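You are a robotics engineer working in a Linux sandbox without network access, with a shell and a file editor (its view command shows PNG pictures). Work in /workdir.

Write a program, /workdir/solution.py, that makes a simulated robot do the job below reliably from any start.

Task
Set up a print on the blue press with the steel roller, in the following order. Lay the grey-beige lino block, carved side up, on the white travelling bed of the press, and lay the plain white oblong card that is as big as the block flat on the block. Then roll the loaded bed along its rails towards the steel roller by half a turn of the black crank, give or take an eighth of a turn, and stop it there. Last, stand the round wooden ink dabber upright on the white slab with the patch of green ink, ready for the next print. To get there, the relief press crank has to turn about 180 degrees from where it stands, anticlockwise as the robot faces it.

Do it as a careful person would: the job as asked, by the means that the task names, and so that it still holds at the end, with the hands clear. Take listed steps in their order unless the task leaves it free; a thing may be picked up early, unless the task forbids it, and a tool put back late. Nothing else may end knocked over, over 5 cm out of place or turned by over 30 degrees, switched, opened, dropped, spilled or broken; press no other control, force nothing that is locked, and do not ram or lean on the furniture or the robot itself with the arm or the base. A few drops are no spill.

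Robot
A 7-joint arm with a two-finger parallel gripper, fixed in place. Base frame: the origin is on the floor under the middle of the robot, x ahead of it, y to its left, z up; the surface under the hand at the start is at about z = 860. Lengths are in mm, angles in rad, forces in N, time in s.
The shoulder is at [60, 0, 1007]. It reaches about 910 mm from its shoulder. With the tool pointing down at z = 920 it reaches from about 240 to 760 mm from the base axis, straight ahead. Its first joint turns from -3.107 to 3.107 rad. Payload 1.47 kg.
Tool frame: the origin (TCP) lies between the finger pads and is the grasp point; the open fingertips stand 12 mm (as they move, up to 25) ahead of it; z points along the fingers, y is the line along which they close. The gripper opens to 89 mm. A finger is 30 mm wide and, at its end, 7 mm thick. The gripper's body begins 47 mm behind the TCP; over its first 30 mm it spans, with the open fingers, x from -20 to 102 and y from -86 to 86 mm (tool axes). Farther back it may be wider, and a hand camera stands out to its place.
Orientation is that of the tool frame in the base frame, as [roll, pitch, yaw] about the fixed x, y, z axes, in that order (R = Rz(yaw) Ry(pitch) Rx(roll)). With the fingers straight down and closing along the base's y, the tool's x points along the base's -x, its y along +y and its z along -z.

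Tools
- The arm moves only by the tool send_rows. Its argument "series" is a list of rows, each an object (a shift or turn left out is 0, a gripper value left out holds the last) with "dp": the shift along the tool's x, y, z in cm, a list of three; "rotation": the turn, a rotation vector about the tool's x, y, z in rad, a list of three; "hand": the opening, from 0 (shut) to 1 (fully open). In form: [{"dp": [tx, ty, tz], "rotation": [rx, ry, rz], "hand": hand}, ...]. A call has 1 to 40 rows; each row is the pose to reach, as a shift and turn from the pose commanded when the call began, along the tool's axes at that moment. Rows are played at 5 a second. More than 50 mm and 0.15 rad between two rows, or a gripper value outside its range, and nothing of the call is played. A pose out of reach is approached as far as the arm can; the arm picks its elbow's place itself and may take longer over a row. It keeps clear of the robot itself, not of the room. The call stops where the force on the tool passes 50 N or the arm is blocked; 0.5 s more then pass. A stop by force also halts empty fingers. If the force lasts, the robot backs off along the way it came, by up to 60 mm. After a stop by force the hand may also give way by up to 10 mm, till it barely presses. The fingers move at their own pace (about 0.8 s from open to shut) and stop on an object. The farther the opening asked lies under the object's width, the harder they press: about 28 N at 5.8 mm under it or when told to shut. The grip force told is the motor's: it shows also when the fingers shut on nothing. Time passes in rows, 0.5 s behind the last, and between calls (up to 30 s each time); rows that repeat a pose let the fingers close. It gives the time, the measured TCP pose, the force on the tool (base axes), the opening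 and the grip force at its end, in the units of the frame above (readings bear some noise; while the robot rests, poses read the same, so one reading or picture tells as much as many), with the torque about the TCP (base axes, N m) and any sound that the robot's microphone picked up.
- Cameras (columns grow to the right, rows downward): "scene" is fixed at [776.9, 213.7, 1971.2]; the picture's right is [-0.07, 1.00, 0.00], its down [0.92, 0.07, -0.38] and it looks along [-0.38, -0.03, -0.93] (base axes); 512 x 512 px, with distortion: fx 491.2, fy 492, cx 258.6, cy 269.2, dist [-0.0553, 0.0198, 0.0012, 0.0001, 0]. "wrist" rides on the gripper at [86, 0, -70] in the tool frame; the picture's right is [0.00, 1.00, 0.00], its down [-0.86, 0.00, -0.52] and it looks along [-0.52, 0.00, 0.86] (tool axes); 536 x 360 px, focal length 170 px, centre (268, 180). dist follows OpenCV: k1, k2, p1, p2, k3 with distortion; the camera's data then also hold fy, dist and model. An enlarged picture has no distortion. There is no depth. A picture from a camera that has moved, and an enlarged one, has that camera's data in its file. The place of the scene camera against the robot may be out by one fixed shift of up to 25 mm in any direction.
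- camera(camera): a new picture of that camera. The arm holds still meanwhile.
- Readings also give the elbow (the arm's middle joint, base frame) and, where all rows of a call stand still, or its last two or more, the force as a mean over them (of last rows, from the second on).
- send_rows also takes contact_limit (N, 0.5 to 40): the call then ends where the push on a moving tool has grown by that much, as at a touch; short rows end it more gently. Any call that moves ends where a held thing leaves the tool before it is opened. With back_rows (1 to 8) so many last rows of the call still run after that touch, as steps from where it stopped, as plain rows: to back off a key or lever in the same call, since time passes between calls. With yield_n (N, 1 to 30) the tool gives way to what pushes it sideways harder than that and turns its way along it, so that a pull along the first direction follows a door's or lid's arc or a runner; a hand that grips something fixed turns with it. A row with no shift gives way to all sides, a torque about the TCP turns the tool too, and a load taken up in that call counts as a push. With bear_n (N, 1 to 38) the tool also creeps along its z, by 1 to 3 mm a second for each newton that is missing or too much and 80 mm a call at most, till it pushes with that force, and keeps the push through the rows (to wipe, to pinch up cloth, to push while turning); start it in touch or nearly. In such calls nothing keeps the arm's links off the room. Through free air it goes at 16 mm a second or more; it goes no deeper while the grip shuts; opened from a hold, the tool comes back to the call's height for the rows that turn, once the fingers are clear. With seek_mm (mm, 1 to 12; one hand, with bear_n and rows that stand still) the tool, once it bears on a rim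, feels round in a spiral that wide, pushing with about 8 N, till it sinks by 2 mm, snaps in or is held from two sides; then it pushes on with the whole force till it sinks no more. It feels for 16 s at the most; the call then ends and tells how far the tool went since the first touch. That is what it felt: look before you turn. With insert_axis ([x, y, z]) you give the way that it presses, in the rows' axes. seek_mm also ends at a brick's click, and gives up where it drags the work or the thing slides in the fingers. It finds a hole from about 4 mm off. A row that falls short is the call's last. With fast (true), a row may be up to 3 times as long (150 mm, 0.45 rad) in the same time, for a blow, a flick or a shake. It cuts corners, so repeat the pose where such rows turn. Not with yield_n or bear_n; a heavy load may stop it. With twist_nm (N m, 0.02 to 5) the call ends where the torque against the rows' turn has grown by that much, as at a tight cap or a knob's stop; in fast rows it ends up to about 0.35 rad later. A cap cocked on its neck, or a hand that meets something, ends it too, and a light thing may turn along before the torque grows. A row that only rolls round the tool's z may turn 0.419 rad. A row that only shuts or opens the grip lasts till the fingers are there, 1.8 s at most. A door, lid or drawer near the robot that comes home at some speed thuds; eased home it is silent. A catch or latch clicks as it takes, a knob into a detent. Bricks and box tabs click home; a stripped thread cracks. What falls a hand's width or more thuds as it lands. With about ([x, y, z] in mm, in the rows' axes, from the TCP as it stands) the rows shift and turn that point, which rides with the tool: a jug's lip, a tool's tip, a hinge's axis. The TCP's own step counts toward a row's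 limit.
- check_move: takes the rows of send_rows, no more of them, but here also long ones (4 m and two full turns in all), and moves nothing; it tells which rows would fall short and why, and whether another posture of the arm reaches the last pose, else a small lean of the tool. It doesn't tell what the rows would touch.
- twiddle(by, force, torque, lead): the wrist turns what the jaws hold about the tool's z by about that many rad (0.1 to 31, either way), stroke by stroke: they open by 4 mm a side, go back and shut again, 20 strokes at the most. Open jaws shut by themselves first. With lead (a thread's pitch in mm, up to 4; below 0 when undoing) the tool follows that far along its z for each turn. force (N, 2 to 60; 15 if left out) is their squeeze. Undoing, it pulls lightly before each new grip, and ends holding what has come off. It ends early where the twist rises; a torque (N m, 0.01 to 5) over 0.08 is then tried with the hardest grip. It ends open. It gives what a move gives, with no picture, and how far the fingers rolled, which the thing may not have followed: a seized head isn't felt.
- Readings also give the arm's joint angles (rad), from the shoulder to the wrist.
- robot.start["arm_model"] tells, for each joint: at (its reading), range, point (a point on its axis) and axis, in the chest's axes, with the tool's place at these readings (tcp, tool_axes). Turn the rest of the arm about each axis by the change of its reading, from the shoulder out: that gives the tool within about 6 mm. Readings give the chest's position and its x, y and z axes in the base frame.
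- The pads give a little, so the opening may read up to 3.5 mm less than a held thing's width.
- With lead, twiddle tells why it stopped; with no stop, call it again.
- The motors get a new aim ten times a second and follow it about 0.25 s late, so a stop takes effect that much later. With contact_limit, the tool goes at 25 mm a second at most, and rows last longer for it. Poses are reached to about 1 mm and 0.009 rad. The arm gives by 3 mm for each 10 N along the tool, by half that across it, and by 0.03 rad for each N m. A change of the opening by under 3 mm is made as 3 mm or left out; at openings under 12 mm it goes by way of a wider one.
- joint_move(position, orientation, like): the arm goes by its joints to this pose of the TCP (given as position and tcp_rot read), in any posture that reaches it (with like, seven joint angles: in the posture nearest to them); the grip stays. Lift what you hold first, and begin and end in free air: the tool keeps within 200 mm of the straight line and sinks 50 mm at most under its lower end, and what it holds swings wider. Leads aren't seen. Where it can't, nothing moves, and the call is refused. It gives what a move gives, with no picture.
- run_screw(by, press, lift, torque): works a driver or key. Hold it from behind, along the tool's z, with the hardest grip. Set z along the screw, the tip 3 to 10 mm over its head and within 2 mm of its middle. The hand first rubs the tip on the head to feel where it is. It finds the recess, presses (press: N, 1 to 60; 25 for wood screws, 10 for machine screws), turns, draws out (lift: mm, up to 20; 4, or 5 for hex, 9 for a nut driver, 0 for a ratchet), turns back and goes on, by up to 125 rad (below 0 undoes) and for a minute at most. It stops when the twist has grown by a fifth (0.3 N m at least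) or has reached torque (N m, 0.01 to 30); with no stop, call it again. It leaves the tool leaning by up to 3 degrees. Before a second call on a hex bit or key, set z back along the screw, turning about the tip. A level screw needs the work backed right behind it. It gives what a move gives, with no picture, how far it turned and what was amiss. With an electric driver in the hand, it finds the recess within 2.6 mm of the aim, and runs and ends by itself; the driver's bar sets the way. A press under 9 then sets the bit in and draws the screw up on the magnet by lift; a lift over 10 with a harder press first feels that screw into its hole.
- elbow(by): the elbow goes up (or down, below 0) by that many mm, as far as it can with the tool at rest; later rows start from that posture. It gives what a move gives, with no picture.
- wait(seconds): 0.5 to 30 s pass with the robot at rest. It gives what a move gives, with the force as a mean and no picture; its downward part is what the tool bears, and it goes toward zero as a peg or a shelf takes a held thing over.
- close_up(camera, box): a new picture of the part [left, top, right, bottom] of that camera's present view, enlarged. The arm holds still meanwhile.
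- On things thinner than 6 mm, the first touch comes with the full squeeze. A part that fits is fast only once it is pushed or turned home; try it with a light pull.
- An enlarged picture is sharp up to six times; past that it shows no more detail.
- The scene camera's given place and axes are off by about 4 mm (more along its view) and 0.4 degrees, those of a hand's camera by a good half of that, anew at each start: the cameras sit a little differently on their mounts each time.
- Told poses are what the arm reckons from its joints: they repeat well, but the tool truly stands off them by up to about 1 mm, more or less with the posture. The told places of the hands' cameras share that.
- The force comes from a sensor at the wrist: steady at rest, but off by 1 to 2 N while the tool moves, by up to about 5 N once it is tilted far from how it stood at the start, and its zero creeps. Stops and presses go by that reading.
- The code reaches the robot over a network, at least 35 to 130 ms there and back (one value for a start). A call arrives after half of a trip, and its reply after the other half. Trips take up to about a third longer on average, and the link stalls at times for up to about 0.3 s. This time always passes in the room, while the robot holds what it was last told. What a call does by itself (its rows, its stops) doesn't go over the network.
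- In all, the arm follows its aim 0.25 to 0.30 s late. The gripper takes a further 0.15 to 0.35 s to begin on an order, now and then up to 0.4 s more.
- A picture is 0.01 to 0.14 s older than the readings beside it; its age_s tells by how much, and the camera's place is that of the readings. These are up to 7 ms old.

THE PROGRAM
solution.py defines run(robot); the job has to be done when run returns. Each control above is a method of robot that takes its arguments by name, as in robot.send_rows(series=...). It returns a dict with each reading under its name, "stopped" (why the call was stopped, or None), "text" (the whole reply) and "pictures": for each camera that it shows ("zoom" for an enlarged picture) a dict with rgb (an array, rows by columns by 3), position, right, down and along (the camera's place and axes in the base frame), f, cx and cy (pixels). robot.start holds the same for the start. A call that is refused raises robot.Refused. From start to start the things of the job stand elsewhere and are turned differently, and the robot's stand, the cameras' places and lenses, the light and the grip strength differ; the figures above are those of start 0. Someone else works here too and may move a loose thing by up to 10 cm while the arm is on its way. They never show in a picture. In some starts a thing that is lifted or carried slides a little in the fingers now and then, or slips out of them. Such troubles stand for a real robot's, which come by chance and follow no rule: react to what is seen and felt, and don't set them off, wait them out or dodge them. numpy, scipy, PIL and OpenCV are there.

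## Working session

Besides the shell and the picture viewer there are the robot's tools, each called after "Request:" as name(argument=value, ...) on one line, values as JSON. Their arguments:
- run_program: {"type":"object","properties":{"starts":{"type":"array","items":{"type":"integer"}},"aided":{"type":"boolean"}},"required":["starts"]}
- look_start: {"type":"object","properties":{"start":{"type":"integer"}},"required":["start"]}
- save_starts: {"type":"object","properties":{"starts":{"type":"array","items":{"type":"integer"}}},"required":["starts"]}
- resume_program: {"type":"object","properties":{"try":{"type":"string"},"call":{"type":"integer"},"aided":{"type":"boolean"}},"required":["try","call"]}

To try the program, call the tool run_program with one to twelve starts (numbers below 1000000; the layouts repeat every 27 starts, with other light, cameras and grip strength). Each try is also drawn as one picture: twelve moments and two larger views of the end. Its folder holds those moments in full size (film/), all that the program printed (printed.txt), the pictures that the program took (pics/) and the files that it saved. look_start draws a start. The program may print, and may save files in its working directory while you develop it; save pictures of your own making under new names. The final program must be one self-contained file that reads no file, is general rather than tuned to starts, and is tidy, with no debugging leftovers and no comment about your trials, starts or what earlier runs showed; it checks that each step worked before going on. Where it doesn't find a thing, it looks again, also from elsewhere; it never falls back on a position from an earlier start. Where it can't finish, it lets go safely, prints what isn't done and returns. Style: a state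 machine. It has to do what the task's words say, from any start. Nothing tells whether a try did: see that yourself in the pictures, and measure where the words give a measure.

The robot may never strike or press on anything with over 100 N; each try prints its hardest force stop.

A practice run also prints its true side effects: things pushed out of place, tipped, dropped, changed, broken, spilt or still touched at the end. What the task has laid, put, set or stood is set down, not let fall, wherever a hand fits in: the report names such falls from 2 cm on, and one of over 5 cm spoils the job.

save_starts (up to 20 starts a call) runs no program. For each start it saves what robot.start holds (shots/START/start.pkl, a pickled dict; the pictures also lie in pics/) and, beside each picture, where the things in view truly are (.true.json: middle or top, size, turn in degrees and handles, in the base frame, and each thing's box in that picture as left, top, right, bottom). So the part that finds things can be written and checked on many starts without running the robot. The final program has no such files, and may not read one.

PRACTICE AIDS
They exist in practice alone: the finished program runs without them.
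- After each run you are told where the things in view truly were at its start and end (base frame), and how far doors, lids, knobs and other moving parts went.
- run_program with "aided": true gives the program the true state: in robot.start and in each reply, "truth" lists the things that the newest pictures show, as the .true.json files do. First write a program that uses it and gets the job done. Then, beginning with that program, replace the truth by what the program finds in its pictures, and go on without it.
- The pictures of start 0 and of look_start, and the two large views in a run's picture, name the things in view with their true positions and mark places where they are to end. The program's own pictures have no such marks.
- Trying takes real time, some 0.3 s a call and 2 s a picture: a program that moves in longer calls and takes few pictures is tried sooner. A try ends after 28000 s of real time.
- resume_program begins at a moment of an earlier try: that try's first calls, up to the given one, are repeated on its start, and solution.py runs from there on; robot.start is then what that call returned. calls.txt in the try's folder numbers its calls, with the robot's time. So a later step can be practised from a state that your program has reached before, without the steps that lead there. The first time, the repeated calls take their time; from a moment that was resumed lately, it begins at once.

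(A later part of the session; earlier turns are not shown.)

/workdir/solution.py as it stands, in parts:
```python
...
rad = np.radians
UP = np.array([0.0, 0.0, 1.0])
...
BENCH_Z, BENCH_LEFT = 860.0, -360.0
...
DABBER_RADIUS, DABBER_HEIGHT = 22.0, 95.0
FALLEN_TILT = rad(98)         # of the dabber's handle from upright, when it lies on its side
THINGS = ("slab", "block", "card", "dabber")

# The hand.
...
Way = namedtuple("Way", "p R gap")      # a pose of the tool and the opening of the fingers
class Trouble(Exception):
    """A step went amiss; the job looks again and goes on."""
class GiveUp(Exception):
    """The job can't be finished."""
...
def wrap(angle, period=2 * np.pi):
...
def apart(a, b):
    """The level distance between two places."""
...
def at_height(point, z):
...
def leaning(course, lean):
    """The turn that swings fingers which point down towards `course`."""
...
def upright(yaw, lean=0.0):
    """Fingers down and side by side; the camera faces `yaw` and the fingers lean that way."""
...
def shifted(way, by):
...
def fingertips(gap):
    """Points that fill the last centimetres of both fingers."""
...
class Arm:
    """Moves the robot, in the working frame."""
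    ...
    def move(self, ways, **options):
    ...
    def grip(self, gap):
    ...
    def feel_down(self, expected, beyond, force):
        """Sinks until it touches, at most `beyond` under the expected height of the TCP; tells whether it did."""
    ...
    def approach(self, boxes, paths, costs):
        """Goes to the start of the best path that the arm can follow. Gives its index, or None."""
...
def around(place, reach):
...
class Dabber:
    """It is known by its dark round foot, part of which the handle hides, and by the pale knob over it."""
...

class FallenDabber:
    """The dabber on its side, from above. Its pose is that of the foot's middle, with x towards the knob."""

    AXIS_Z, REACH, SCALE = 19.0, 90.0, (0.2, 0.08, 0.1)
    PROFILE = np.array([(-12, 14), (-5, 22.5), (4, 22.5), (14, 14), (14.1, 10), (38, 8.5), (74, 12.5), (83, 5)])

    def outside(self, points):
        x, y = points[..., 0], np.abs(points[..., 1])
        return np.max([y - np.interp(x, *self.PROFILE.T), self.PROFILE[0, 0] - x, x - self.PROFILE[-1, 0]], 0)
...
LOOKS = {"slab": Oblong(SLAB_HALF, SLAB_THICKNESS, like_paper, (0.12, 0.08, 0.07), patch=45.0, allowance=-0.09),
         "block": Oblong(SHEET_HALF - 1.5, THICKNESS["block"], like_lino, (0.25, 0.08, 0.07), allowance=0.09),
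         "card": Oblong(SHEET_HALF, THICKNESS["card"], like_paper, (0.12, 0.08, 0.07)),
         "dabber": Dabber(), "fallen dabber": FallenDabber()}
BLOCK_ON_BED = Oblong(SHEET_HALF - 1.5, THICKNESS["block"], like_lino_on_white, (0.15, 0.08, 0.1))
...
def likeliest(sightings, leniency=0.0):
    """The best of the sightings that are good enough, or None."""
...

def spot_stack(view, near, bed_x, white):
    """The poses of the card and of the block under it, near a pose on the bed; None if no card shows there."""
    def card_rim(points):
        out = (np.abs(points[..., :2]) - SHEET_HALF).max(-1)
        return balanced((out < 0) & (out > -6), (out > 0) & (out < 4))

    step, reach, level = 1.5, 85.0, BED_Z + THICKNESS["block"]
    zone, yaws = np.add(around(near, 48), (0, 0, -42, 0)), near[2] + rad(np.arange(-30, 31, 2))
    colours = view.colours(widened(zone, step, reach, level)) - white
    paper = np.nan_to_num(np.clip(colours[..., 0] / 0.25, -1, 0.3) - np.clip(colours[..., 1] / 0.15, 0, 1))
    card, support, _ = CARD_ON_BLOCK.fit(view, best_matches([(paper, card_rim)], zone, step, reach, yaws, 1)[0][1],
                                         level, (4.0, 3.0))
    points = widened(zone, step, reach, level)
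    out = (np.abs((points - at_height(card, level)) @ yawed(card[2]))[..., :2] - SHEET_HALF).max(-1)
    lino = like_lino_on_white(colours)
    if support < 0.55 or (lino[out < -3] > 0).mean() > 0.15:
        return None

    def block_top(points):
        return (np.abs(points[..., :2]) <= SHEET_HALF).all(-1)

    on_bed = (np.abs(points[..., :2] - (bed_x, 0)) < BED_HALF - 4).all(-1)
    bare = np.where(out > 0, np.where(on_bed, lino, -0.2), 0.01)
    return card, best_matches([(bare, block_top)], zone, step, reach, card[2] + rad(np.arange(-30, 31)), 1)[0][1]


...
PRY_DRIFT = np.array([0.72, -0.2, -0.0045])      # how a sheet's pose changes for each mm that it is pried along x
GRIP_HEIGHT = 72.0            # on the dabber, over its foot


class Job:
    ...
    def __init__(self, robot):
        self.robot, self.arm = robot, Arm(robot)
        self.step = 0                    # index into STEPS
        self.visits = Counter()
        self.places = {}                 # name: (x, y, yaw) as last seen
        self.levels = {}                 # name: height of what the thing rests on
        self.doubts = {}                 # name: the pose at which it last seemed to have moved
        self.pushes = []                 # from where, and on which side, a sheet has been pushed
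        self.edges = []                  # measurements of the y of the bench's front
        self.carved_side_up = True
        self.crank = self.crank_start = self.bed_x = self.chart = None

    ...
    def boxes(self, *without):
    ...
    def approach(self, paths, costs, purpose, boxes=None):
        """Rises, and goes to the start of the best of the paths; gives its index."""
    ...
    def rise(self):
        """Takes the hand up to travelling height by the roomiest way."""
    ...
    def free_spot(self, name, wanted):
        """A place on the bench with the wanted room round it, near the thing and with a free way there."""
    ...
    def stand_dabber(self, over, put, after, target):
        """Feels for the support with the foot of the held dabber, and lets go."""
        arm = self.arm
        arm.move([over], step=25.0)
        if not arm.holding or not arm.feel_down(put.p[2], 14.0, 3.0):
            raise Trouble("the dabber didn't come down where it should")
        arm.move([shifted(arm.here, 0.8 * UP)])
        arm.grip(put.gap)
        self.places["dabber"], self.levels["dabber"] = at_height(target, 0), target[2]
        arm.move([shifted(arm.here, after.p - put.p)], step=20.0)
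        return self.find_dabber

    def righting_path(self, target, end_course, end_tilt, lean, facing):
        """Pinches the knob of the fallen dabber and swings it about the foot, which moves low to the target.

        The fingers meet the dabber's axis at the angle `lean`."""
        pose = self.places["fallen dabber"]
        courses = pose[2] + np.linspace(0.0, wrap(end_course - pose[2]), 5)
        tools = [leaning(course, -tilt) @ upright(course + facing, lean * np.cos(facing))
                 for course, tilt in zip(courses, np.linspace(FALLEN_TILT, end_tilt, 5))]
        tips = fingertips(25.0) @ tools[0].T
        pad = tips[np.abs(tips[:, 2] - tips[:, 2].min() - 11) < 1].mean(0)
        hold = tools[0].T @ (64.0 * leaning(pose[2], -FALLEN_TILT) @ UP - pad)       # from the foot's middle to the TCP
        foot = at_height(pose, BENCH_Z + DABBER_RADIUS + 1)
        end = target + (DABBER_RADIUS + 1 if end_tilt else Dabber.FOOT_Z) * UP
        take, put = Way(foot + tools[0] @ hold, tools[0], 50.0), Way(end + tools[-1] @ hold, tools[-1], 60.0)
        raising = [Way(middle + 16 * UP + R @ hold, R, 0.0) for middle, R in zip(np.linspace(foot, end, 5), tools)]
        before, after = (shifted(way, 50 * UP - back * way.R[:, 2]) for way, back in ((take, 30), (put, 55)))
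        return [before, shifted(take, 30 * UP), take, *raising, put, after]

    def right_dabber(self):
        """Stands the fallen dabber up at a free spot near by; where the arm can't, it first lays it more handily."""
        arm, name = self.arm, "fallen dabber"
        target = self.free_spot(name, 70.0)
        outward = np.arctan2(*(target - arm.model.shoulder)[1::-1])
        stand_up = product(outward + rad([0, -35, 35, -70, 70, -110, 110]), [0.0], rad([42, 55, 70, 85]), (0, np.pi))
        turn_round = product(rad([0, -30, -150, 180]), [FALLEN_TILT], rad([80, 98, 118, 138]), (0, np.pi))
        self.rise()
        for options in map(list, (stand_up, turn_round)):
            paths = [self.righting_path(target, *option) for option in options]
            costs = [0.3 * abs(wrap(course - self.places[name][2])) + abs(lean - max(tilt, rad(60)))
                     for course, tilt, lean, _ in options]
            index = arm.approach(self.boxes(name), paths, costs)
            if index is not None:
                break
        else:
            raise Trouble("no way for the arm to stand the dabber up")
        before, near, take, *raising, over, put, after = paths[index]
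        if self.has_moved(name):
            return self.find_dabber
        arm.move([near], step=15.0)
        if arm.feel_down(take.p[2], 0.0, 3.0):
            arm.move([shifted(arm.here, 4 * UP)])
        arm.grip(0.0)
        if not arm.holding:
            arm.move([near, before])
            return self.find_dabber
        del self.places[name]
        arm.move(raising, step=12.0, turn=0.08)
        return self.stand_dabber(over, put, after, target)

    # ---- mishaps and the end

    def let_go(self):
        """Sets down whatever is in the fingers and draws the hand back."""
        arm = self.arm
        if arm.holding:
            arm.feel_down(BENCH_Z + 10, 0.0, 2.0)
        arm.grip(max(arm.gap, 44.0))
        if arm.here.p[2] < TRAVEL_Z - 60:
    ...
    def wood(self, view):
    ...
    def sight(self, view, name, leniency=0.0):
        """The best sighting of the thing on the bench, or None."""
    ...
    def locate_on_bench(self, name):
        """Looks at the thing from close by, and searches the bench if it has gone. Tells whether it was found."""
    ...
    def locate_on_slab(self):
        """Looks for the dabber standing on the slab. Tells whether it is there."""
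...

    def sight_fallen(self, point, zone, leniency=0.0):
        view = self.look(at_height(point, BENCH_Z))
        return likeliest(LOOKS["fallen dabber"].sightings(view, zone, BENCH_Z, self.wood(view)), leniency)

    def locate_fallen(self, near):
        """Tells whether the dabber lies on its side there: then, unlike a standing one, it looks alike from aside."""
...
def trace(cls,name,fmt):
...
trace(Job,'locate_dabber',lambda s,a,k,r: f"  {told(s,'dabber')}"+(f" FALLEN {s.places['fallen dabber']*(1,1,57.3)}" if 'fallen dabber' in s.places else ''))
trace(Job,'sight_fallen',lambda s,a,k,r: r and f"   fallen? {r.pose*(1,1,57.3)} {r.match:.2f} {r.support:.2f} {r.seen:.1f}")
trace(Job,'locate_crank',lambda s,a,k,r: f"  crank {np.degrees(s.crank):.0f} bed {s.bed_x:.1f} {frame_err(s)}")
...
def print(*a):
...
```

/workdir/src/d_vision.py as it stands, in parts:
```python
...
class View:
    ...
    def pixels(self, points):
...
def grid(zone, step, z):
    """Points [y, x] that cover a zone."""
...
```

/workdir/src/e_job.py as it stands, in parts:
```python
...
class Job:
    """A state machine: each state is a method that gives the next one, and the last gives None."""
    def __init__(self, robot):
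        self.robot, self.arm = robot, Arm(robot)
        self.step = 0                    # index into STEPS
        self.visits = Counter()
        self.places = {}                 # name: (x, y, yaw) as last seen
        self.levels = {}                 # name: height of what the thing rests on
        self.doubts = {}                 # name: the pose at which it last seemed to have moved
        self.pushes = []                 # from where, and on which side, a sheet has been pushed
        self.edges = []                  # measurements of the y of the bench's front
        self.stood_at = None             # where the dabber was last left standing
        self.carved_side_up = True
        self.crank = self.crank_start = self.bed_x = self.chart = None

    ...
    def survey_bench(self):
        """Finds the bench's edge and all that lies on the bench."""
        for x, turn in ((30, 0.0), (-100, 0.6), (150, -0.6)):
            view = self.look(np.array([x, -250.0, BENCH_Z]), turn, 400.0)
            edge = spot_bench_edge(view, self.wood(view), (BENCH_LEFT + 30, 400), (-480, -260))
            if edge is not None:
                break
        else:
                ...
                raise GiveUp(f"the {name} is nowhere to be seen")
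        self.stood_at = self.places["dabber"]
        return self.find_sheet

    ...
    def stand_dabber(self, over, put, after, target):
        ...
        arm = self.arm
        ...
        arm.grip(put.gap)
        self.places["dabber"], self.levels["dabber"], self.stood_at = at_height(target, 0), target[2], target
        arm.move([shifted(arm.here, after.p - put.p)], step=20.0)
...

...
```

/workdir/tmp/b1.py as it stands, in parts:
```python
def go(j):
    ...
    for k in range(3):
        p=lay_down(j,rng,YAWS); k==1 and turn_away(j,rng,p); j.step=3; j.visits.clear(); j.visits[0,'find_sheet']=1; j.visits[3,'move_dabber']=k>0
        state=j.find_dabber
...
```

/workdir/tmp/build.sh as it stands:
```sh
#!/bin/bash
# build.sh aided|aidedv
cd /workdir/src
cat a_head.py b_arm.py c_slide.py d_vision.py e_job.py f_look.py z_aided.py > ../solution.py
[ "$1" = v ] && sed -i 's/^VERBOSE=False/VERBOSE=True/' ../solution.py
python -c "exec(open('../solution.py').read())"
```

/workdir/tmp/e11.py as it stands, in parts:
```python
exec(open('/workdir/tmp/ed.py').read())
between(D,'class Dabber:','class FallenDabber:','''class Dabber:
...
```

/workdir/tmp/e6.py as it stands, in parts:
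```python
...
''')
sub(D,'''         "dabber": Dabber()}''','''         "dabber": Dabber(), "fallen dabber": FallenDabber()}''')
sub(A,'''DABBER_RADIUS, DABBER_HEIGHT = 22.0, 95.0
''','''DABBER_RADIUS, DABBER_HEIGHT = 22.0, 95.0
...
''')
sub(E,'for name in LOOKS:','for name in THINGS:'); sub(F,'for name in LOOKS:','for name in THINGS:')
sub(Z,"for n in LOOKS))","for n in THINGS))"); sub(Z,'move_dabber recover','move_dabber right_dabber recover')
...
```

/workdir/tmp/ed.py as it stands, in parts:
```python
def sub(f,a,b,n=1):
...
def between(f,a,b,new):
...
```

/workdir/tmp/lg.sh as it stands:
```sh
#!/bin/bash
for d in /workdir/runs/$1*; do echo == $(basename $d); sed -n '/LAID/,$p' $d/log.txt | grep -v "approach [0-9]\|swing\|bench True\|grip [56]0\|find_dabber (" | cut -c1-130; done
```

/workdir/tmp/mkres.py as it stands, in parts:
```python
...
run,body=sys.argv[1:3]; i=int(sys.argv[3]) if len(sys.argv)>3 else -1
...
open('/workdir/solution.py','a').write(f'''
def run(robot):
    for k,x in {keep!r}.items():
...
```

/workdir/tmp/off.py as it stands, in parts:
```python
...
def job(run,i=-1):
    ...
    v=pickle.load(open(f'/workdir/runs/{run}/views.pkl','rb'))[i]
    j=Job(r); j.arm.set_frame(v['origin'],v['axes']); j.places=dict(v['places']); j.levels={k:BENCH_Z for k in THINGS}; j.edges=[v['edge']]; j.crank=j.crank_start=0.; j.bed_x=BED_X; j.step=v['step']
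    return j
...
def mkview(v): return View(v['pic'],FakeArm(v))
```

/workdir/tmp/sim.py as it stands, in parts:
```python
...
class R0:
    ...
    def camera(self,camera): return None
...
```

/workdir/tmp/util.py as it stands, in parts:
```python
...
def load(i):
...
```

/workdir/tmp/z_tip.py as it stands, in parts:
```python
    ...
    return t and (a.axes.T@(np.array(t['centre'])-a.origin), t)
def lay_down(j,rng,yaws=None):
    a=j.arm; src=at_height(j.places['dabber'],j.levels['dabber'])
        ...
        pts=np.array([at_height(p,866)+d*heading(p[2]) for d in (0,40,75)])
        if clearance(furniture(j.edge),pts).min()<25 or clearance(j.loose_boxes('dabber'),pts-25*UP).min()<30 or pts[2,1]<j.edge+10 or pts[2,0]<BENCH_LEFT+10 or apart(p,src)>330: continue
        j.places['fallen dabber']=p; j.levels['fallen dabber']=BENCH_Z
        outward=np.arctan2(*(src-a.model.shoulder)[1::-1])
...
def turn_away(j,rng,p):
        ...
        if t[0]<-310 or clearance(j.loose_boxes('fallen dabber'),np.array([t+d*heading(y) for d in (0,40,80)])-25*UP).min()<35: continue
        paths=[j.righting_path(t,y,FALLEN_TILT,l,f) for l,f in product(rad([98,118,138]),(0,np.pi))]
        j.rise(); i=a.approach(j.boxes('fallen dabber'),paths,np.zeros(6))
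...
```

```bash
cd /workdir; cat > tmp/e12.py <<'P'
exec(open('/workdir/tmp/ed.py').read())
sub(A,'''FALLEN_TILT = rad(98)         # of the dabber's handle from upright, when it lies on its side
''','''LEANING_TILT, LYING_TILT = rad(31), rad(98)      # a fallen dabber rests on its foot's bevel, or on its side
''')
sub(D,'class FallenDabber:','class LyingDabber:')
sub(D,'''         "dabber": Dabber(), "fallen dabber": FallenDabber()}''','''         "dabber": Dabber()}
LEANING_DABBER, LYING_DABBER = Dabber(LEANING_TILT), LyingDabber()''')
sub(A,'THINGS = ("slab", "block", "card", "dabber")\n',''); sub(E,'in THINGS','in LOOKS'); sub(F,'in THINGS','in LOOKS'); sub(Z,'in THINGS','in LOOKS')
sub(D,'''def spot_stack(''','''def spot_fallen(views, zone, surfaces):
    """The pose and the tilt of a dabber in the zone that doesn't stand upright, or None.

    From one side a standing handle may seem to lie or lean, but it doesn't seem so alike from two."""
    lying, leaning_over = [], []
    for view, surface in zip(views, surfaces):
        flat, askew, straight = (likeliest(look.sightings(view, zone, BENCH_Z, surface))
                                 for look in (LYING_DABBER, LEANING_DABBER, LOOKS["dabber"]))
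        lying += [flat] if flat else []
        leaning_over += [askew] if askew and askew.match > (straight.match if straight else 0.6) + 0.15 else []
    for sightings, tilt, tolerance in ((lying, LYING_TILT, rad(10)), (leaning_over, LEANING_TILT, rad(25))):
        for one, other in combinations(sightings, 2):
            best = likeliest((one, other), leniency=-0.15)
            if best and apart(one.pose, other.pose) < 8 and abs(wrap(one.pose[2] - other.pose[2])) < tolerance:
                return best.pose, tilt
    return None


def spot_stack(''')
between(F,'    def sight_fallen(','def run(robot)','''    def locate_fallen(self, near, reach=35.0):
        """Looks from three sides for the dabber lying or leaning near a place. Tells whether it does."""
        views = [self.look(at_height(near, BENCH_Z) + aside) for aside in ((0, 0, 0), (-65, -30, 0), (65, -30, 0))]
        fallen = spot_fallen(views, around(near, reach), map(self.wood, views))
        if fallen:
            (self.places["fallen dabber"], self.fallen_tilt), self.levels["fallen dabber"] = fallen, BENCH_Z
            self.places.pop("dabber", None)
        return bool(fallen)

    def locate_dabber(self):
        """Notes where the slab is, and where the dabber stands or has fallen."""
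        self.places.pop("fallen dabber", None)
        if not self.locate_on_bench("slab"):
            raise GiveUp("the slab is nowhere to be seen")
        handled = self.visits[self.step, "move_dabber"]
        if handled and self.locate_on_slab() or self.locate_on_bench("dabber"):
            if handled or apart(self.places["dabber"], self.dabber_home) > 6:
                self.locate_fallen(self.places["dabber"])
            return
        for y, x in product((-290.0, -190.0), (30.0, -110.0, -250.0, 170.0, 310.0)):
            view = self.look(np.array([x, y, BENCH_Z]))
            lying = LYING_DABBER.sightings(view, (BENCH_LEFT + 12, 400, self.edge, -100), BENCH_Z, self.wood(view))
            hunch = likeliest(lying) or self.sight(view, "dabber", leniency=0.25)
            if hunch and self.locate_fallen(hunch.pose):
                return
        if not self.locate_fallen(self.places["slab"], reach=70.0):
            raise GiveUp("the dabber is nowhere to be seen")


''')
sub(E,'''        self.stood_at = None             # where the dabber was last left standing
''','')
sub(E,'self.crank = self.crank_start = self.bed_x = self.chart = None','self.crank = self.crank_start = self.bed_x = self.chart = self.dabber_home = self.fallen_tilt = None')
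sub(E,'self.stood_at = self.places["dabber"]','self.dabber_home = self.places["dabber"]')
sub(E,'        self.stood_at = None\n','')
sub(E,'''self.places["dabber"], self.levels["dabber"], self.stood_at = at_height(target, 0), target[2], target''','''self.places["dabber"], self.levels["dabber"] = at_height(target, 0), target[2]''')
between(E,'    def righting_path(','    # ---- mishaps and the end','''    def righting_path(self, target, end_course, end_tilt, lean, facing):
        """Pinches the fallen dabber by its waist and swings it about the foot, which moves low to the target.

        The fingers meet the dabber's axis at the angle `lean`."""
        pose, tilt = self.places["fallen dabber"], self.fallen_tilt
        courses, tilts = pose[2] + np.linspace(0.0, wrap(end_course - pose[2]), 5), np.linspace(tilt, end_tilt, 5)
        tools = [leaning(course, -tilt) @ upright(course + facing, lean * np.cos(facing))
                 for course, tilt in zip(courses, tilts)]
        tips = fingertips(20.0) @ tools[0].T
        pad = tips[np.abs(tips[:, 2] - tips[:, 2].min() - 13) < 1].mean(0)
        hold = tools[0].T @ (WAIST * leaning(pose[2], -tilt) @ UP - pad)       # from the foot's middle to the TCP
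        heights = np.interp(tilts, (0.0, LEANING_TILT, LYING_TILT), (Dabber.FOOT_Z, 17.5, DABBER_RADIUS + 1))
        middles = np.linspace(at_height(pose, BENCH_Z), target, 5) + np.outer(heights, UP)
        low = [Way(middle + R @ hold, R, 0.0) for middle, R in zip(middles, tools)]
        take, put = low[0]._replace(gap=50.0), low[-1]._replace(gap=60.0)
        before, after = (shifted(way, 50 * UP - back * way.R[:, 2]) for way, back in ((take, 30), (put, 55)))
        return [before, shifted(take, 30 * UP), take, *(shifted(way, 16 * UP) for way in low), put, after]

    def right_dabber(self):
        """Stands the fallen dabber up at a free spot near by; where the arm can't, it first lays it more handily."""
        arm, name = self.arm, "fallen dabber"
        target = self.free_spot(name, 70.0)
        outward = np.arctan2(*(target - arm.model.shoulder)[1::-1])
        stand_up = product(outward + rad([0, -35, 35, -70, 70, -110, 110]), [0.0], rad([42, 55, 70, 85]), (0, np.pi))
        turn_round = product(rad([0, -30, -150, 180]), [self.fallen_tilt], rad([20, 80, 98, 118, 138]), (0, np.pi))
        self.rise()
        for options in map(list, (stand_up, turn_round)):
            paths = [self.righting_path(target, *option) for option in options]
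            costs = [0.3 * abs(wrap(course - self.places[name][2])) + abs(lean - max(tilt, rad(60)))
                     for course, tilt, lean, _ in options]
            index = arm.approach(self.boxes(name), paths, costs)
            if index is not None:
                break
        else:
            raise Trouble("no way for the arm to stand the dabber up")
        before, near, take, *raising, over, put, after = paths[index]
        arm.move([near], step=15.0)
        if arm.feel_down(take.p[2], 0.0, 3.0):
            arm.move([shifted(arm.here, 4 * UP)])
        arm.grip(0.0)
        if not arm.holding:
            arm.move([near, before])
            return self.find_dabber
        del self.places[name]
        arm.move(raising, step=12.0, turn=0.08)
        return self.stand_dabber(over, put, after, target)

''')
sub(E,'''GRIP_HEIGHT = 72.0            # on the dabber, over its foot
''','''GRIP_HEIGHT = 72.0            # on the dabber, over its foot
WAIST = 45.0                  # a fallen dabber is taken this far from its foot's middle
''')
sub(Z,'''trace(Job,'sight_fallen',lambda s,a,k,r: r and f"   fallen? {r.pose*(1,1,57.3)} {r.match:.2f} {r.support:.2f} {r.seen:.1f}")''','''trace(Job,'locate_fallen',lambda s,a,k,r: f"   fallen? {r} {r and round(s.fallen_tilt*57.3)} true t{(s.robot.T.get('ink dabber') or {}).get('tilt')}")''')
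P
python tmp/e12.py; sed -i 's/for k in THINGS/for k in LOOKS/' tmp/off.py tmp/mkres.py; sed -i 's/j.bed_x=BED_X; j.step/j.bed_x=BED_X; j.dabber_home=np.zeros(3); j.step/' tmp/mkres.py; bash tmp/final.sh
python - <<'P'
s=open('/workdir/tmp/z_tip.py').read()
s=s.replace("def lay_down(j,rng,yaws=None):","def lay_down(j,rng,yaws=None,tilt=LYING_TILT):").replace("j.places['fallen dabber']=p; j.levels","j.fallen_tilt=tilt; j.places['fallen dabber']=p; j.levels").replace('FALLEN_TILT','LYING_TILT')
s=s.replace("or apart(p,src)>330:","or apart(p,src)>330 or abs(p[0])<70 and p[1]>-215:")
s+='''
_fd=Arm.feel_down
def fd(self,e,b,f):
    if b==22.:
        self.robot.camera(camera='wrist'); print('   held tilt',self.robot.T['ink dabber']['tilt'])
    return _fd(self,e,b,f)
Arm.feel_down=fd
'''
open('/workdir/tmp/z_tip.py','w').write(s)
s=open('/workdir/tmp/b1.py').read()
s=s.replace("p=lay_down(j,rng,YAWS); k==1 and turn_away(j,rng,p)","p=lay_down(j,rng,YAWS,LEANING_TILT if k==1 else LYING_TILT); k==2 and turn_away(j,rng,p)").replace('SEED=1','SEED=2').replace("j.visits[3,'move_dabber']=k>0","j.visits[3,'move_dabber']=1")
open('/workdir/tmp/b1.py','w').write(s)
P
bash tmp/build.sh; cat tmp/z_tip.py tmp/b1.py >> solution.py
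```

```text
unused ['_', '__init__']
2056 lines 
```

Request:
run_program(starts=[5025,5026,5020], aided=true)

```text
start 5025: the program ran to its end; ended at 1729 s after 1227 calls; force stops 0; side effects: ink dabber tipped; picture: runs/076_start5025/film.png
truly, at the start (base frame, mm): lino block middle [446.0, -394.0, 863.0], turned 148.0 degrees; relief press bed top top [670.0, -197.0, 946.0], turned -90.0 degrees; printing card middle [380.0, -230.0, 860.0], turned -89.0 degrees; relief press crank middle [662.0, -360.0, 984.0], turned to 0.0 degrees (shut 0.0, open 667.0); ink dabber middle [477.0, -217.0, 907.0], turned -49.0 degrees; ink slab middle [493.0, -684.0, 864.0], turned -88.0 degrees; tenth drying rack leaf middle [693.0, 230.0, 1065.0], turned to -0.0 degrees (shut 0.0, open 40.0)
truly, at the end (base frame, mm): lino block middle [446.0, -394.0, 863.0], turned 148.0 degrees; relief press bed top top [670.0, -197.0, 946.0], turned -90.0 degrees; printing card middle [380.0, -230.0, 860.0], turned -89.0 degrees; relief press crank middle [662.0, -360.0, 984.0], turned to 0.0 degrees (shut 0.0, open 667.0); ink dabber middle [389.0, -556.0, 878.0], turned 174.0 degrees; ink slab middle [493.0, -684.0, 864.0], turned -88.0 degrees; cosmos blossom middle [370.0, -830.0, 862.0], turned 0.0 degrees; flower press screw middle [530.0, -890.0, 1033.0], turned to 0.0 degrees (shut 0.0, open 1440.0); cosmos blossom middle [370.0, -900.0, 862.0], turned 0.0 degrees; flower press platen middle [530.0, -890.0, 926.0], slid to 0.0 (shut 0.0, open 33.0)
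truly, parts that move: relief press crank turns from 0 (shut) to 667 (open) degrees: 0 at the start, 0 to 0 on the way, 0 at the end; tenth drying rack leaf turns from 0 (shut) to 40 (open) degrees: -0 at the start, -0 to -0 on the way, -0 at the end; relief press bed slides from 0 (shut) to 326 (open) mm: 0 at the start, 0 to 0 on the way, 0 at the end; lino drawer slides from 0 (shut) to 416 (open) mm: 0 at the start, 0 to 0 on the way, 0 at the end; ninth drying rack leaf turns from 0 (shut) to 40 (open) degrees: -0 at the start, -0 to -0 on the way, -0 at the end; eighth drying rack leaf turns from 0 (shut) to 40 (open) degrees: -0 at the start, -0 to -0 on the way, -0 at the end; card drawer slides from 0 (shut) to 416 (open) mm: 0 at the start, 0 to 0 on the way, 0 at the end; flower press screw turns from 0 (shut) to 1440 (open) degrees: 0 at the start, 0 to 0 on the way, 0 at the end
RESULT finish
RESULT finish
TURNED
RESULT find_dabber
{'right_3': 7}

start 5026: the program ran to its end; ended at 1357 s after 1042 calls; force stops 0; side effects: ink dabber tipped; picture: runs/076_start5026/film.png
truly, at the start (base frame, mm): lino block middle [356.0, 360.0, 863.0], turned -93.0 degrees; relief press bed top top [197.0, 620.0, 946.0], turned 0.0 degrees; printing card middle [230.0, 330.0, 860.0], turned 1.0 degrees; relief press crank middle [360.0, 612.0, 984.0], turned to 0.0 degrees (shut 0.0, open 667.0); ink dabber middle [136.0, 464.0, 907.0], turned -116.0 degrees; ink slab middle [584.0, 386.0, 864.0], turned 179.0 degrees; relief press bed middle [197.0, 620.0, 940.0], slid to 0.0 (shut 0.0, open 326.0)
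truly, at the end (base frame, mm): lino block middle [356.0, 360.0, 863.0], turned -93.0 degrees; relief press bed top top [197.0, 620.0, 946.0], turned 0.0 degrees; printing card middle [230.0, 330.0, 860.0], turned 1.0 degrees; relief press crank middle [360.0, 612.0, 984.0], turned to 0.0 degrees (shut 0.0, open 667.0); ink dabber middle [495.0, 387.0, 882.0], turned -89.0 degrees; ink slab middle [590.0, 408.0, 864.0], turned 171.0 degrees; cosmos blossom middle [830.0, 320.0, 862.0], turned 90.0 degrees; cosmos blossom middle [900.0, 320.0, 862.0], turned 90.0 degrees; flower press platen middle [890.0, 480.0, 926.0], slid to 0.0 (shut 0.0, open 33.0)
truly, parts that move: relief press crank turns from 0 (shut) to 667 (open) degrees: 0 at the start, 0 to 0 on the way, 0 at the end; relief press bed slides from 0 (shut) to 326 (open) mm: 0 at the start, 0 to 0 on the way, 0 at the end; tenth drying rack leaf turns from 0 (shut) to 40 (open) degrees: -0 at the start, -0 to -0 on the way, -0 at the end; ninth drying rack leaf turns from 0 (shut) to 40 (open) degrees: -0 at the start, -0 to -0 on the way, -0 at the end; eighth drying rack leaf turns from 0 (shut) to 40 (open) degrees: -0 at the start, -0 to -0 on the way, -0 at the end; seventh drying rack leaf turns from 0 (shut) to 40 (open) degrees: -0 at the start, -0 to -0 on the way, -0 at the end; flower press platen slides from 0 (shut) to 33 (open) mm: 0 at the start, 0 to 0 on the way, 0 at the end; flower press screw turns from 0 (shut) to 1440 (open) degrees: 0 at the start, 0 to 0 on the way, 0 at the end
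RESULT finish
RESULT finish
TURNED
TROUBLE
RESULT right_dabber
{'right_3': 6}

start 5020: the program ran to its end; ended at 779 s after 554 calls; force stops 0; side effects: none; picture: runs/076_start5020/film.png
truly, at the start (base frame, mm): lino block middle [414.0, -292.0, 863.0], turned -105.0 degrees; relief press bed top top [620.0, -97.0, 946.0], turned -90.0 degrees; printing card middle [330.0, -130.0, 860.0], turned -89.0 degrees; relief press crank middle [612.0, -260.0, 984.0], turned to 0.0 degrees (shut 0.0, open 667.0); ink dabber middle [383.0, 6.0, 907.0], turned 138.0 degrees; ink slab middle [329.0, -498.0, 864.0], turned -63.0 degrees; tenth drying rack leaf middle [643.0, 330.0, 1065.0], turned to -0.0 degrees (shut 0.0, open 40.0); poster painting middle [620.0, 330.0, 984.0], its own corners [[508.0, 449.0, 984.0], [533.0, 191.0, 983.0], [732.0, 211.0, 984.0], [707.0, 469.0, 983.0]], 100% lying open; ninth drying rack leaf middle [643.0, 330.0, 980.0], turned to -0.0 degrees (shut 0.0, open 40.0); relief press bed middle [620.0, -97.0, 940.0], slid to 0.0 (shut 0.0, open 326.0)
truly, at the end (base frame, mm): lino block middle [414.0, -292.0, 863.0], turned -105.0 degrees; relief press bed top top [620.0, -97.0, 946.0], turned -90.0 degrees; printing card middle [330.0, -130.0, 860.0], turned -89.0 degrees; relief press crank middle [612.0, -260.0, 984.0], turned to 0.0 degrees (shut 0.0, open 667.0); ink dabber middle [328.0, -494.0, 915.0], turned 92.0 degrees; ink slab middle [329.0, -498.0, 864.0], turned -63.0 degrees; cosmos blossom middle [320.0, -730.0, 862.0], turned 0.0 degrees; cosmos blossom middle [320.0, -800.0, 862.0], turned 0.0 degrees; flower press platen middle [480.0, -790.0, 926.0], slid to 0.0 (shut 0.0,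 open 33.0)
truly, parts that move: relief press crank turns from 0 (shut) to 667 (open) degrees: 0 at the start, 0 to 0 on the way, 0 at the end; tenth drying rack leaf turns from 0 (shut) to 40 (open) degrees: -0 at the start, -0 to -0 on the way, -0 at the end; ninth drying rack leaf turns from 0 (shut) to 40 (open) degrees: -0 at the start, -0 to -0 on the way, -0 at the end; relief press bed slides from 0 (shut) to 326 (open) mm: 0 at the start, 0 to 0 on the way, 0 at the end; lino drawer slides from 0 (shut) to 416 (open) mm: 0 at the start, 0 to 0 on the way, 0 at the end; eighth drying rack leaf turns from 0 (shut) to 40 (open) degrees: -0 at the start, -0 to -0 on the way, -0 at the end; seventh drying rack leaf turns from 0 (shut) to 40 (open) degrees: -0 at the start, -0 to -0 on the way, -0 at the end; flower press platen slides from 0 (shut) to 33 (open) mm: 0 at the start, 0 to 0 on the way, 0 at the end
RESULT finish
RESULT finish
RESULT finish
{'move_d3': 2}
```

```bash
cd /workdir; bash tmp/lg.sh 076 | grep -v "grip 0\|^-> move\|^-> fin" | cut -c1-90
```

```text
== 076_start5020
  LAID [-151.5 -203.6 -166.4]
   refused it found no way there; nothing moved
   refused it found no way there; nothing moved
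   refused it found no way there; nothing moved
   refused it found no way there; nothing moved
   refused it found no way there; nothing moved
  bench False dabber - z860 edge -377.0 up True
   fallen? True 98 true t98
  dabber - z860 FALLEN [-151.  -200.   194.9]
-> right_dabber (step 3, t=194)
   feel False -0.3
   held tilt 2
   feel True -0.8
   refused it found no way there; nothing moved
   refused it found no way there; nothing moved
   fallen? False False true t0
  dabber [-155. -203.    0.] z860 err [ 0.8 -0.1 -0. ] z860 t0
   held tilt 0
   feel True -1.2
   fallen? False False true t0
  dabber [ 238.9 -285.8    0. ] z868 err [ 1.6  3.2 -0. ] z868 t0
RESULT finish {'find_sheet': 1, 'move_dabber': 2, 'find_dabber': 3, 'right_dabber': 1} 0
   feel False -1.0
  LAID [ 258.3 -160.2    1.3]
   fallen? True 31 true t31
  dabber - z860 FALLEN [ 260. -158.    0.]
-> right_dabber (step 3, t=418)
   feel False -0.5
   held tilt 1
   feel True 1.4
   fallen? False False true t0
  dabber [ 163.2 -206.     0. ] z868 err [ 2.  -3.9 -0. ] z860 t0
   held tilt 3
   feel True 7.6
   fallen? False False true t0
  dabber [ 239. -283.    0.] z868 err [ 1.7  2.9 -0. ] z868 t0
RESULT finish {'find_sheet': 1, 'move_dabber': 2, 'find_dabber': 3, 'right_dabber': 1} 0
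   feel False -1.3
  LAID [  82.9 -304.2  -54.4]
   fallen? True 98 true t98
   fallen? True 98 true t98
  dabber - z860 FALLEN [  90.  -297.8  298.6]
-> right_dabber (step 3, t=644)
   feel False -0.0
   held tilt 0
   feel True -2.0
   fallen? False False true t0
  dabber [ 101.  -320.8    0. ] z860 err [ 0.6  0.4 -0. ] z860 t0
   held tilt 0
   feel True -0.7
   fallen? False False true t0
  dabber [ 235.9 -290.     0. ] z868 err [ 1.6  0.9 -0. ] z868 t0
RESULT finish {'find_sheet': 1, 'move_dabber': 2, 'find_dabber': 3, 'right_dabber': 1} 0
== 076_start5025
  LAID [-227.  -221.6   13.7]
   fallen? False False true t98
  dabber [-231.  -203.3    0. ] z860 err [-37.7  12.9   0. ] z842 t98
   approach None/42 q [-0.  -0.6 -0.4  2.1 -0.2  1.4 -0.4]
  MOVED dabber [-231.  -203.3    0. ] z860 err [-37.7  12.9   0. ] z842 t98
   fallen? False False true t98
  dabber [-231.  -203.3    0. ] z860 err [-37.7  12.9   0. ] z842 t98
   approach None/42 q [-0.  -0.6 -0.4  2.1 -0.1  1.4 -0.4]
   fallen? False False true t98
  dabber [-232.  -201.3    0. ] z860 err [-38.7  14.9   0. ] z842 t98
   approach None/42 q [-0.  -0.6 -0.4  2.1 -0.1  1.4 -0.4]
   fallen? False False true t98
  dabber [-233.  -206.3    0. ] z860 err [-39.7   9.9   0. ] z842 t98
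   approach None/42 q [-0.  -0.6 -0.4  2.1 -0.1  1.4 -0.4]
  bench False dabber - z860 edge -379.3 up True
   fallen? True 98 true t98
  dabber - z860 FALLEN [-229.  -223.3   10.6]
-> right_dabber (step 3, t=531)
   feel False 0.0
   held tilt 2
   feel True -0.8
   fallen? False False true t0
  dabber [-243.  -205.2    0. ] z860 err [-0.7  0.9 -0. ] z860 t0
   approach None/42 q [ 0.  -0.6 -0.4  2.1 -0.2  1.4 -0.4]
   held tilt 1
   feel True -0.5
   fallen? False False true t0
  dabber [ 323.5 -177.7    0. ] z868 err [0.7 1.9 0. ] z868 t0
RESULT finish {'find_sheet': 1, 'move_dabber': 6, 'find_dabber': 7, 'right_dabber': 1} 0
   approach None/56 q [-1.2  0.2 -0.1  1.5  0.3  1.2 -0.8]
   feel False -1.2
  LAID [ 210.8 -239.7   84.8]
   fallen? False False true t31
  dabber [ 212.  -231.2    0. ] z860 err [-3.7 -9.7 -0. ] z852 t31
   approach None/42 q [-1.3  0.2 -0.   1.4  0.4  1.4 -1.3]
  MOVED dabber [ 212.  -231.2    0. ] z860 err [-3.7 -9.7 -0. ] z852 t31
   fallen? False False true t31
  dabber [ 213.  -231.2    0. ] z860 err [-2.7 -9.7 -0. ] z852 t31
   approach None/42 q [-1.3  0.2 -0.   1.4  0.4  1.4 -1.3]
   held tilt 30
   feel True 0.0
   fallen? False False true t31
  dabber [ 331.7 -170.7    0. ] z868 err [-6.1 -0.1  0. ] z857 t31
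RESULT finish {'find_sheet': 1, 'move_dabber': 3, 'find_dabber': 3} 31
   approach None/56 q [-1.2  0.2 -0.1  1.5  0.3  1.2 -0.8]
   approach None/56 q [-1.2  0.2 -0.1  1.5  0.3  1.2 -0.8]
   approach None/56 q [-1.2  0.2 -0.1  1.5  0.3  1.2 -0.8]
   feel True 20.6
  LAID [ 118.5 -298.5   71.6]
   fallen? True 98 true t98
   feel True 0.2
TURNED [ 160.2 -286.2  860. ] 68.7454489003462
  bench False dabber - z860 edge -381.2 up True
   fallen? True 98 true t98
  dabber - z860 FALLEN [ 160.  -288.2   67.4]
-> right_dabber (step 3, t=1056)
   approach None/56 q [-1.1  0.1 -0.1  1.4  0.2  1.5 -1.2]
   feel False 0.2
   held tilt 98
   feel True 0.4
   fallen? True 98 true t98
  dabber - z860 FALLEN [ 160.  -278.2    1.4]
-> right_dabber (step 3, t=1164)
   approach None/56 q [-1.2  0.1 -0.   1.4  0.2  1.5 -1.2]
   feel False 0.9
   held tilt 98
   feel True 0.8
  bench False dabber - z860 edge -381.2 up True
   fallen? True 98 true t98
  dabber - z860 FALLEN [ 161.  -282.2    0. ]
-> right_dabber (step 3, t=1327)
   approach None/56 q [-1.1  0.1 -0.1  1.4  0.2  1.5 -1.2]
   feel False 0.2
   held tilt 98
   feel True 0.1
   fallen? True 98 true t98
  dabber - z860 FALLEN [ 160.  -281.2  359.8]
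-> right_dabber (step 3, t=1401)
   approach None/56 q [-1.1  0.1 -0.1  1.4  0.2  1.5 -1.2]
   feel False 1.1
   held tilt 99
   feel True 0.1
   fallen? True 98 true t98
  dabber - z860 FALLEN [ 160.  -281.2    0. ]
-> right_dabber (step 3, t=1540)
   approach None/56 q [-1.2  0.1 -0.1  1.4  0.2  1.5 -1.2]
   feel False 0.5
   held tilt 98
   feel True 0.6
   fallen? True 98 true t98
  dabber - z860 FALLEN [ 160.  -280.2    0. ]
-> right_dabber (step 3, t=1625)
   approach None/56 q [-1.2  0.1 -0.1  1.4  0.2  1.5 -1.2]
   feel False -0.1
   held tilt 98
   feel True -0.0
   fallen? True 98 true t98
  dabber - z860 FALLEN [ 160.  -282.2    0. ]
-> right_dabber (step 3, t=1699)
   approach None/56 q [-1.2  0.1 -0.1  1.4  0.2  1.5 -1.2]
   feel False 0.6
   held tilt 98
   feel True 0.5
RESULT find_dabber {'find_sheet': 1, 'move_dabber': 1, 'find_dabber': 7, 'right_dabber': 7
== 076_start5026
  LAID [-233.9 -295.  -170. ]
  bench False dabber - z860 edge -378.3 up True
   fallen? True 98 true t98
  dabber - z860 FALLEN [-236.  -282.3  193.7]
-> right_dabber (step 3, t=177)
   feel False -0.1
   held tilt 0
   feel True -0.8
   fallen? False False true t0
  dabber [-260.  -279.5    0. ] z860 err [ 0.2 -1.3  0. ] z860 t0
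   held tilt 1
   feel True -1.7
   fallen? False False true t0
  dabber [ 221.6 -232.5    0. ] z868 err [-1.3  1.7  0. ] z868 t0
RESULT finish {'find_sheet': 1, 'move_dabber': 2, 'find_dabber': 3, 'right_dabber': 1} 0
   feel True 2.8
  LAID [ 122.9 -216.6  133.1]
   fallen? False False true t0
  dabber [ 111.  -202.3    0. ] z860 err [-1.   0.7 -0. ] z860 t0
   held tilt 6
   feel True 24.5
   fallen? False False true t0
  dabber [ 206.7 -233.9    0. ] z868 err [-1.3  1.3 -0. ] z868 t0
RESULT finish {'find_sheet': 1, 'move_dabber': 2, 'find_dabber': 2} 0
   approach None/56 q [ 0.4  0.1  0.   1.4  0.2  1.5 -1.2]
   feel False -1.2
  LAID [ 152.  -345.9 -172.7]
   fallen? True 98 true t98
   feel True 6.7
TURNED [  80.1 -242.5  860. ] 87.29948308993539
  bench False dabber - z860 edge -378.5 up True
   fallen? True 98 true t98
  dabber - z860 FALLEN [  80.  -240.5   88.3]
-> right_dabber (step 3, t=613)
   approach None/56 q [ 0.5  0.1 -0.   1.5  0.2  1.5 -1.1]
   feel False 0.0
   move t=634 [ 131.8 -229.2  915.8] err [1.  2.7 7. ] f [-0.2  0.8 -0.3] gap 0.0 stopped 
TROUBLE stopped in row 19: the held thing left the tool; the commanded pose is now the mea
   grip 44 44.0 0.0
  bench False dabber - z860 edge -378.4 up True
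   fallen? True 98 true t95
  dabber - z860 FALLEN [  82.  -230.4   16.6]
-> right_dabber (step 3, t=724)
   approach None/56 q [ 0.6  0.1 -0.1  1.4  0.2  1.5 -1.1]
   feel False -0.1
   held tilt 96
   feel True 4.5
  bench False dabber - z860 edge -378.4 up True
   fallen? True 98 true t92
  dabber - z860 FALLEN [ 101.  -234.4    1.4]
-> right_dabber (step 3, t=854)
   approach None/56 q [ 0.5  0.1 -0.   1.4  0.2  1.5 -1.1]
   feel False 1.0
   held tilt 92
   feel True 3.8
  bench False dabber - z860 edge -378.3 up True
   fallen? True 98 true t92
  dabber - z860 FALLEN [  99.  -234.3    1.4]
-> right_dabber (step 3, t=982)
   approach None/56 q [ 0.5  0.1 -0.   1.4  0.2  1.5 -1.1]
   feel False 1.2
   held tilt 91
   feel True 3.7
  bench False dabber - z860 edge -378.4 up True
   fallen? True 98 true t92
  dabber - z860 FALLEN [ 101.  -230.4   -1.4]
-> right_dabber (step 3, t=1099)
   approach None/56 q [ 0.5  0.1 -0.   1.4  0.2  1.5 -1.1]
   feel True 1.2
   held tilt 91
   feel True 5.0
  bench False dabber - z860 edge -378.4 up True
   fallen? True 98 true t92
  dabber - z860 FALLEN [  98.  -236.4    1.4]
-> right_dabber (step 3, t=1227)
   approach None/56 q [ 0.5  0.1 -0.1  1.4  0.2  1.5 -1.1]
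   feel False 1.1
   held tilt 92
   feel True 3.5
  bench False dabber - z860 edge -378.4 up True
   fallen? True 98 true t92
  dabber - z860 FALLEN [ 100.  -232.4   -1.4]
-> right_dabber (step 3, t=1356)
RESULT right_dabber {'find_sheet': 1, 'move_dabber': 1, 'find_dabber': 7, 'right_dabber': 
```

```bash
cd /workdir; cat > tmp/mktri.py <<'P'
exec(open('/workdir/tmp/off.py').read())
import glob,os
D=[]
for d in sorted(glob.glob('/workdir/runs/07[6-9]*')+glob.glob('/workdir/runs/08*')):
    run=os.path.basename(d)
    if not os.path.exists(d+'/views.pkl'): continue
    W=[(i,w) for i,w in enumerate(views(run)) if 'locate_fallen' in w['calls'] and w['calls'][0]=='view']
    for k in range(0,len(W)-2,3):
        w=W[k][1]; T=w['truth'].get('ink dabber')
        if T: D.append((run,W[k][0],[x[1] for x in W[k:k+3]],w['axes'].T@(np.array(T['centre'])-w['origin']),T['tilt']))
pickle.dump(D,open('/workdir/tmp/tri.pkl','wb')); print(len(D),Counter(d[4] for d in D))
P
python tmp/mktri.py; cat > tmp/t29.py <<'P'
exec(open('/workdir/tmp/off.py').read())
D=pickle.load(open('/workdir/tmp/tri.pkl','rb')); tiles=[]
for run,i,W,m,tilt in D:
    if run.endswith('5025') and (tilt==98 and m[0]<0 and len(tiles)<3 or tilt==31 and len(tiles) in (3,)) or run.endswith('5025') and tilt==31 and m[2]>910:
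        for w in W:
            v=mkview(w); wood=Job.wood(None,v)
            print(i,tilt,m,v.eye-m,['%s %.2f %.2f %.1f'%(s.pose*(1,1,57.3),*s[1:]) for s in LYING_DABBER.sightings(v,around(m,70),860,wood)][:2])
            g=grid(around(m,75),.85,879)[::-1]; px=np.nan_to_num(v.pixels(g),nan=-9).astype(np.float32)
            tiles.append(cv2.remap(w['pic']['rgb'],px,None,cv2.INTER_CUBIC)[:176,:176])
cv2.imwrite('/workdir/tmp/o.png',np.hstack(tiles)[...,::-1])
P
python tmp/t29.py
```

```text
41 Counter({98: 19, 0: 12, 92: 5, 31: 4, 95: 1})
15 98 [-193.3 -216.1  878. ] [-40.2  13.  272. ] ['[-229.3 -214.1  346.6] 0.55 0.64 1.0', '[-210.3 -212.1  277.5] 0.40 0.55 1.0']
15 98 [-193.3 -216.1  878. ] [-104.2  -17.3  271. ] ['[-226.3 -224.1  353.8] 0.56 0.67 1.0', '[-210.3 -211.1  272.9] 0.41 0.57 1.0']
15 98 [-193.3 -216.1  878. ] [ 25.6 -18.3 272.2] ['[-228.3 -225.1   12. ] 0.67 0.90 1.0', '[-221.3 -209.1  288. ] 0.12 0.52 1.0']
104 31 [ 215.7 -221.5  907. ] [ -6.2 -10.1 242.4] ['[ 200.7 -233.5    3.1] -0.16 0.64 1.0', '[ 214.7 -248.5   85.4] 0.30 0.55 1.0']
104 31 [ 215.7 -221.5  907. ] [-71.4 -40.7 242.6] ['[ 204.7 -242.5   52.3] 0.54 0.83 1.0', '[ 197.7 -224.5  355.5] -0.00 0.60 1.0']
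104 31 [ 215.7 -221.5  907. ] [  60.9 -125.4  229.7] ['[ 214.7 -246.5  100.3] 0.63 0.81 1.0', '[ 189.7 -240.5   33.1] 0.34 0.48 1.0']
120 31 [ 337.7 -170.6  915. ] [  -8.4 -166.5  182.9] ['[ 307.7 -205.6   63.1] 0.27 0.74 1.0', '[ 327.7 -207.6   85.4] 0.30 0.79 1.0']
120 31 [ 337.7 -170.6  915. ] [ -73.9 -114.   221.5] ['[ 303.7 -200.6   44.9] 0.29 0.74 1.0', '[ 317.7 -203.6   57.1] 0.33 0.76 1.0']
120 31 [ 337.7 -170.6  915. ] [  14.6 -102.   220.6] ['[ 307.7 -199.6   57.1] 0.55 0.86 1.0', '[ 350.7 -180.6    2.9] 0.11 0.62 1.0']
```

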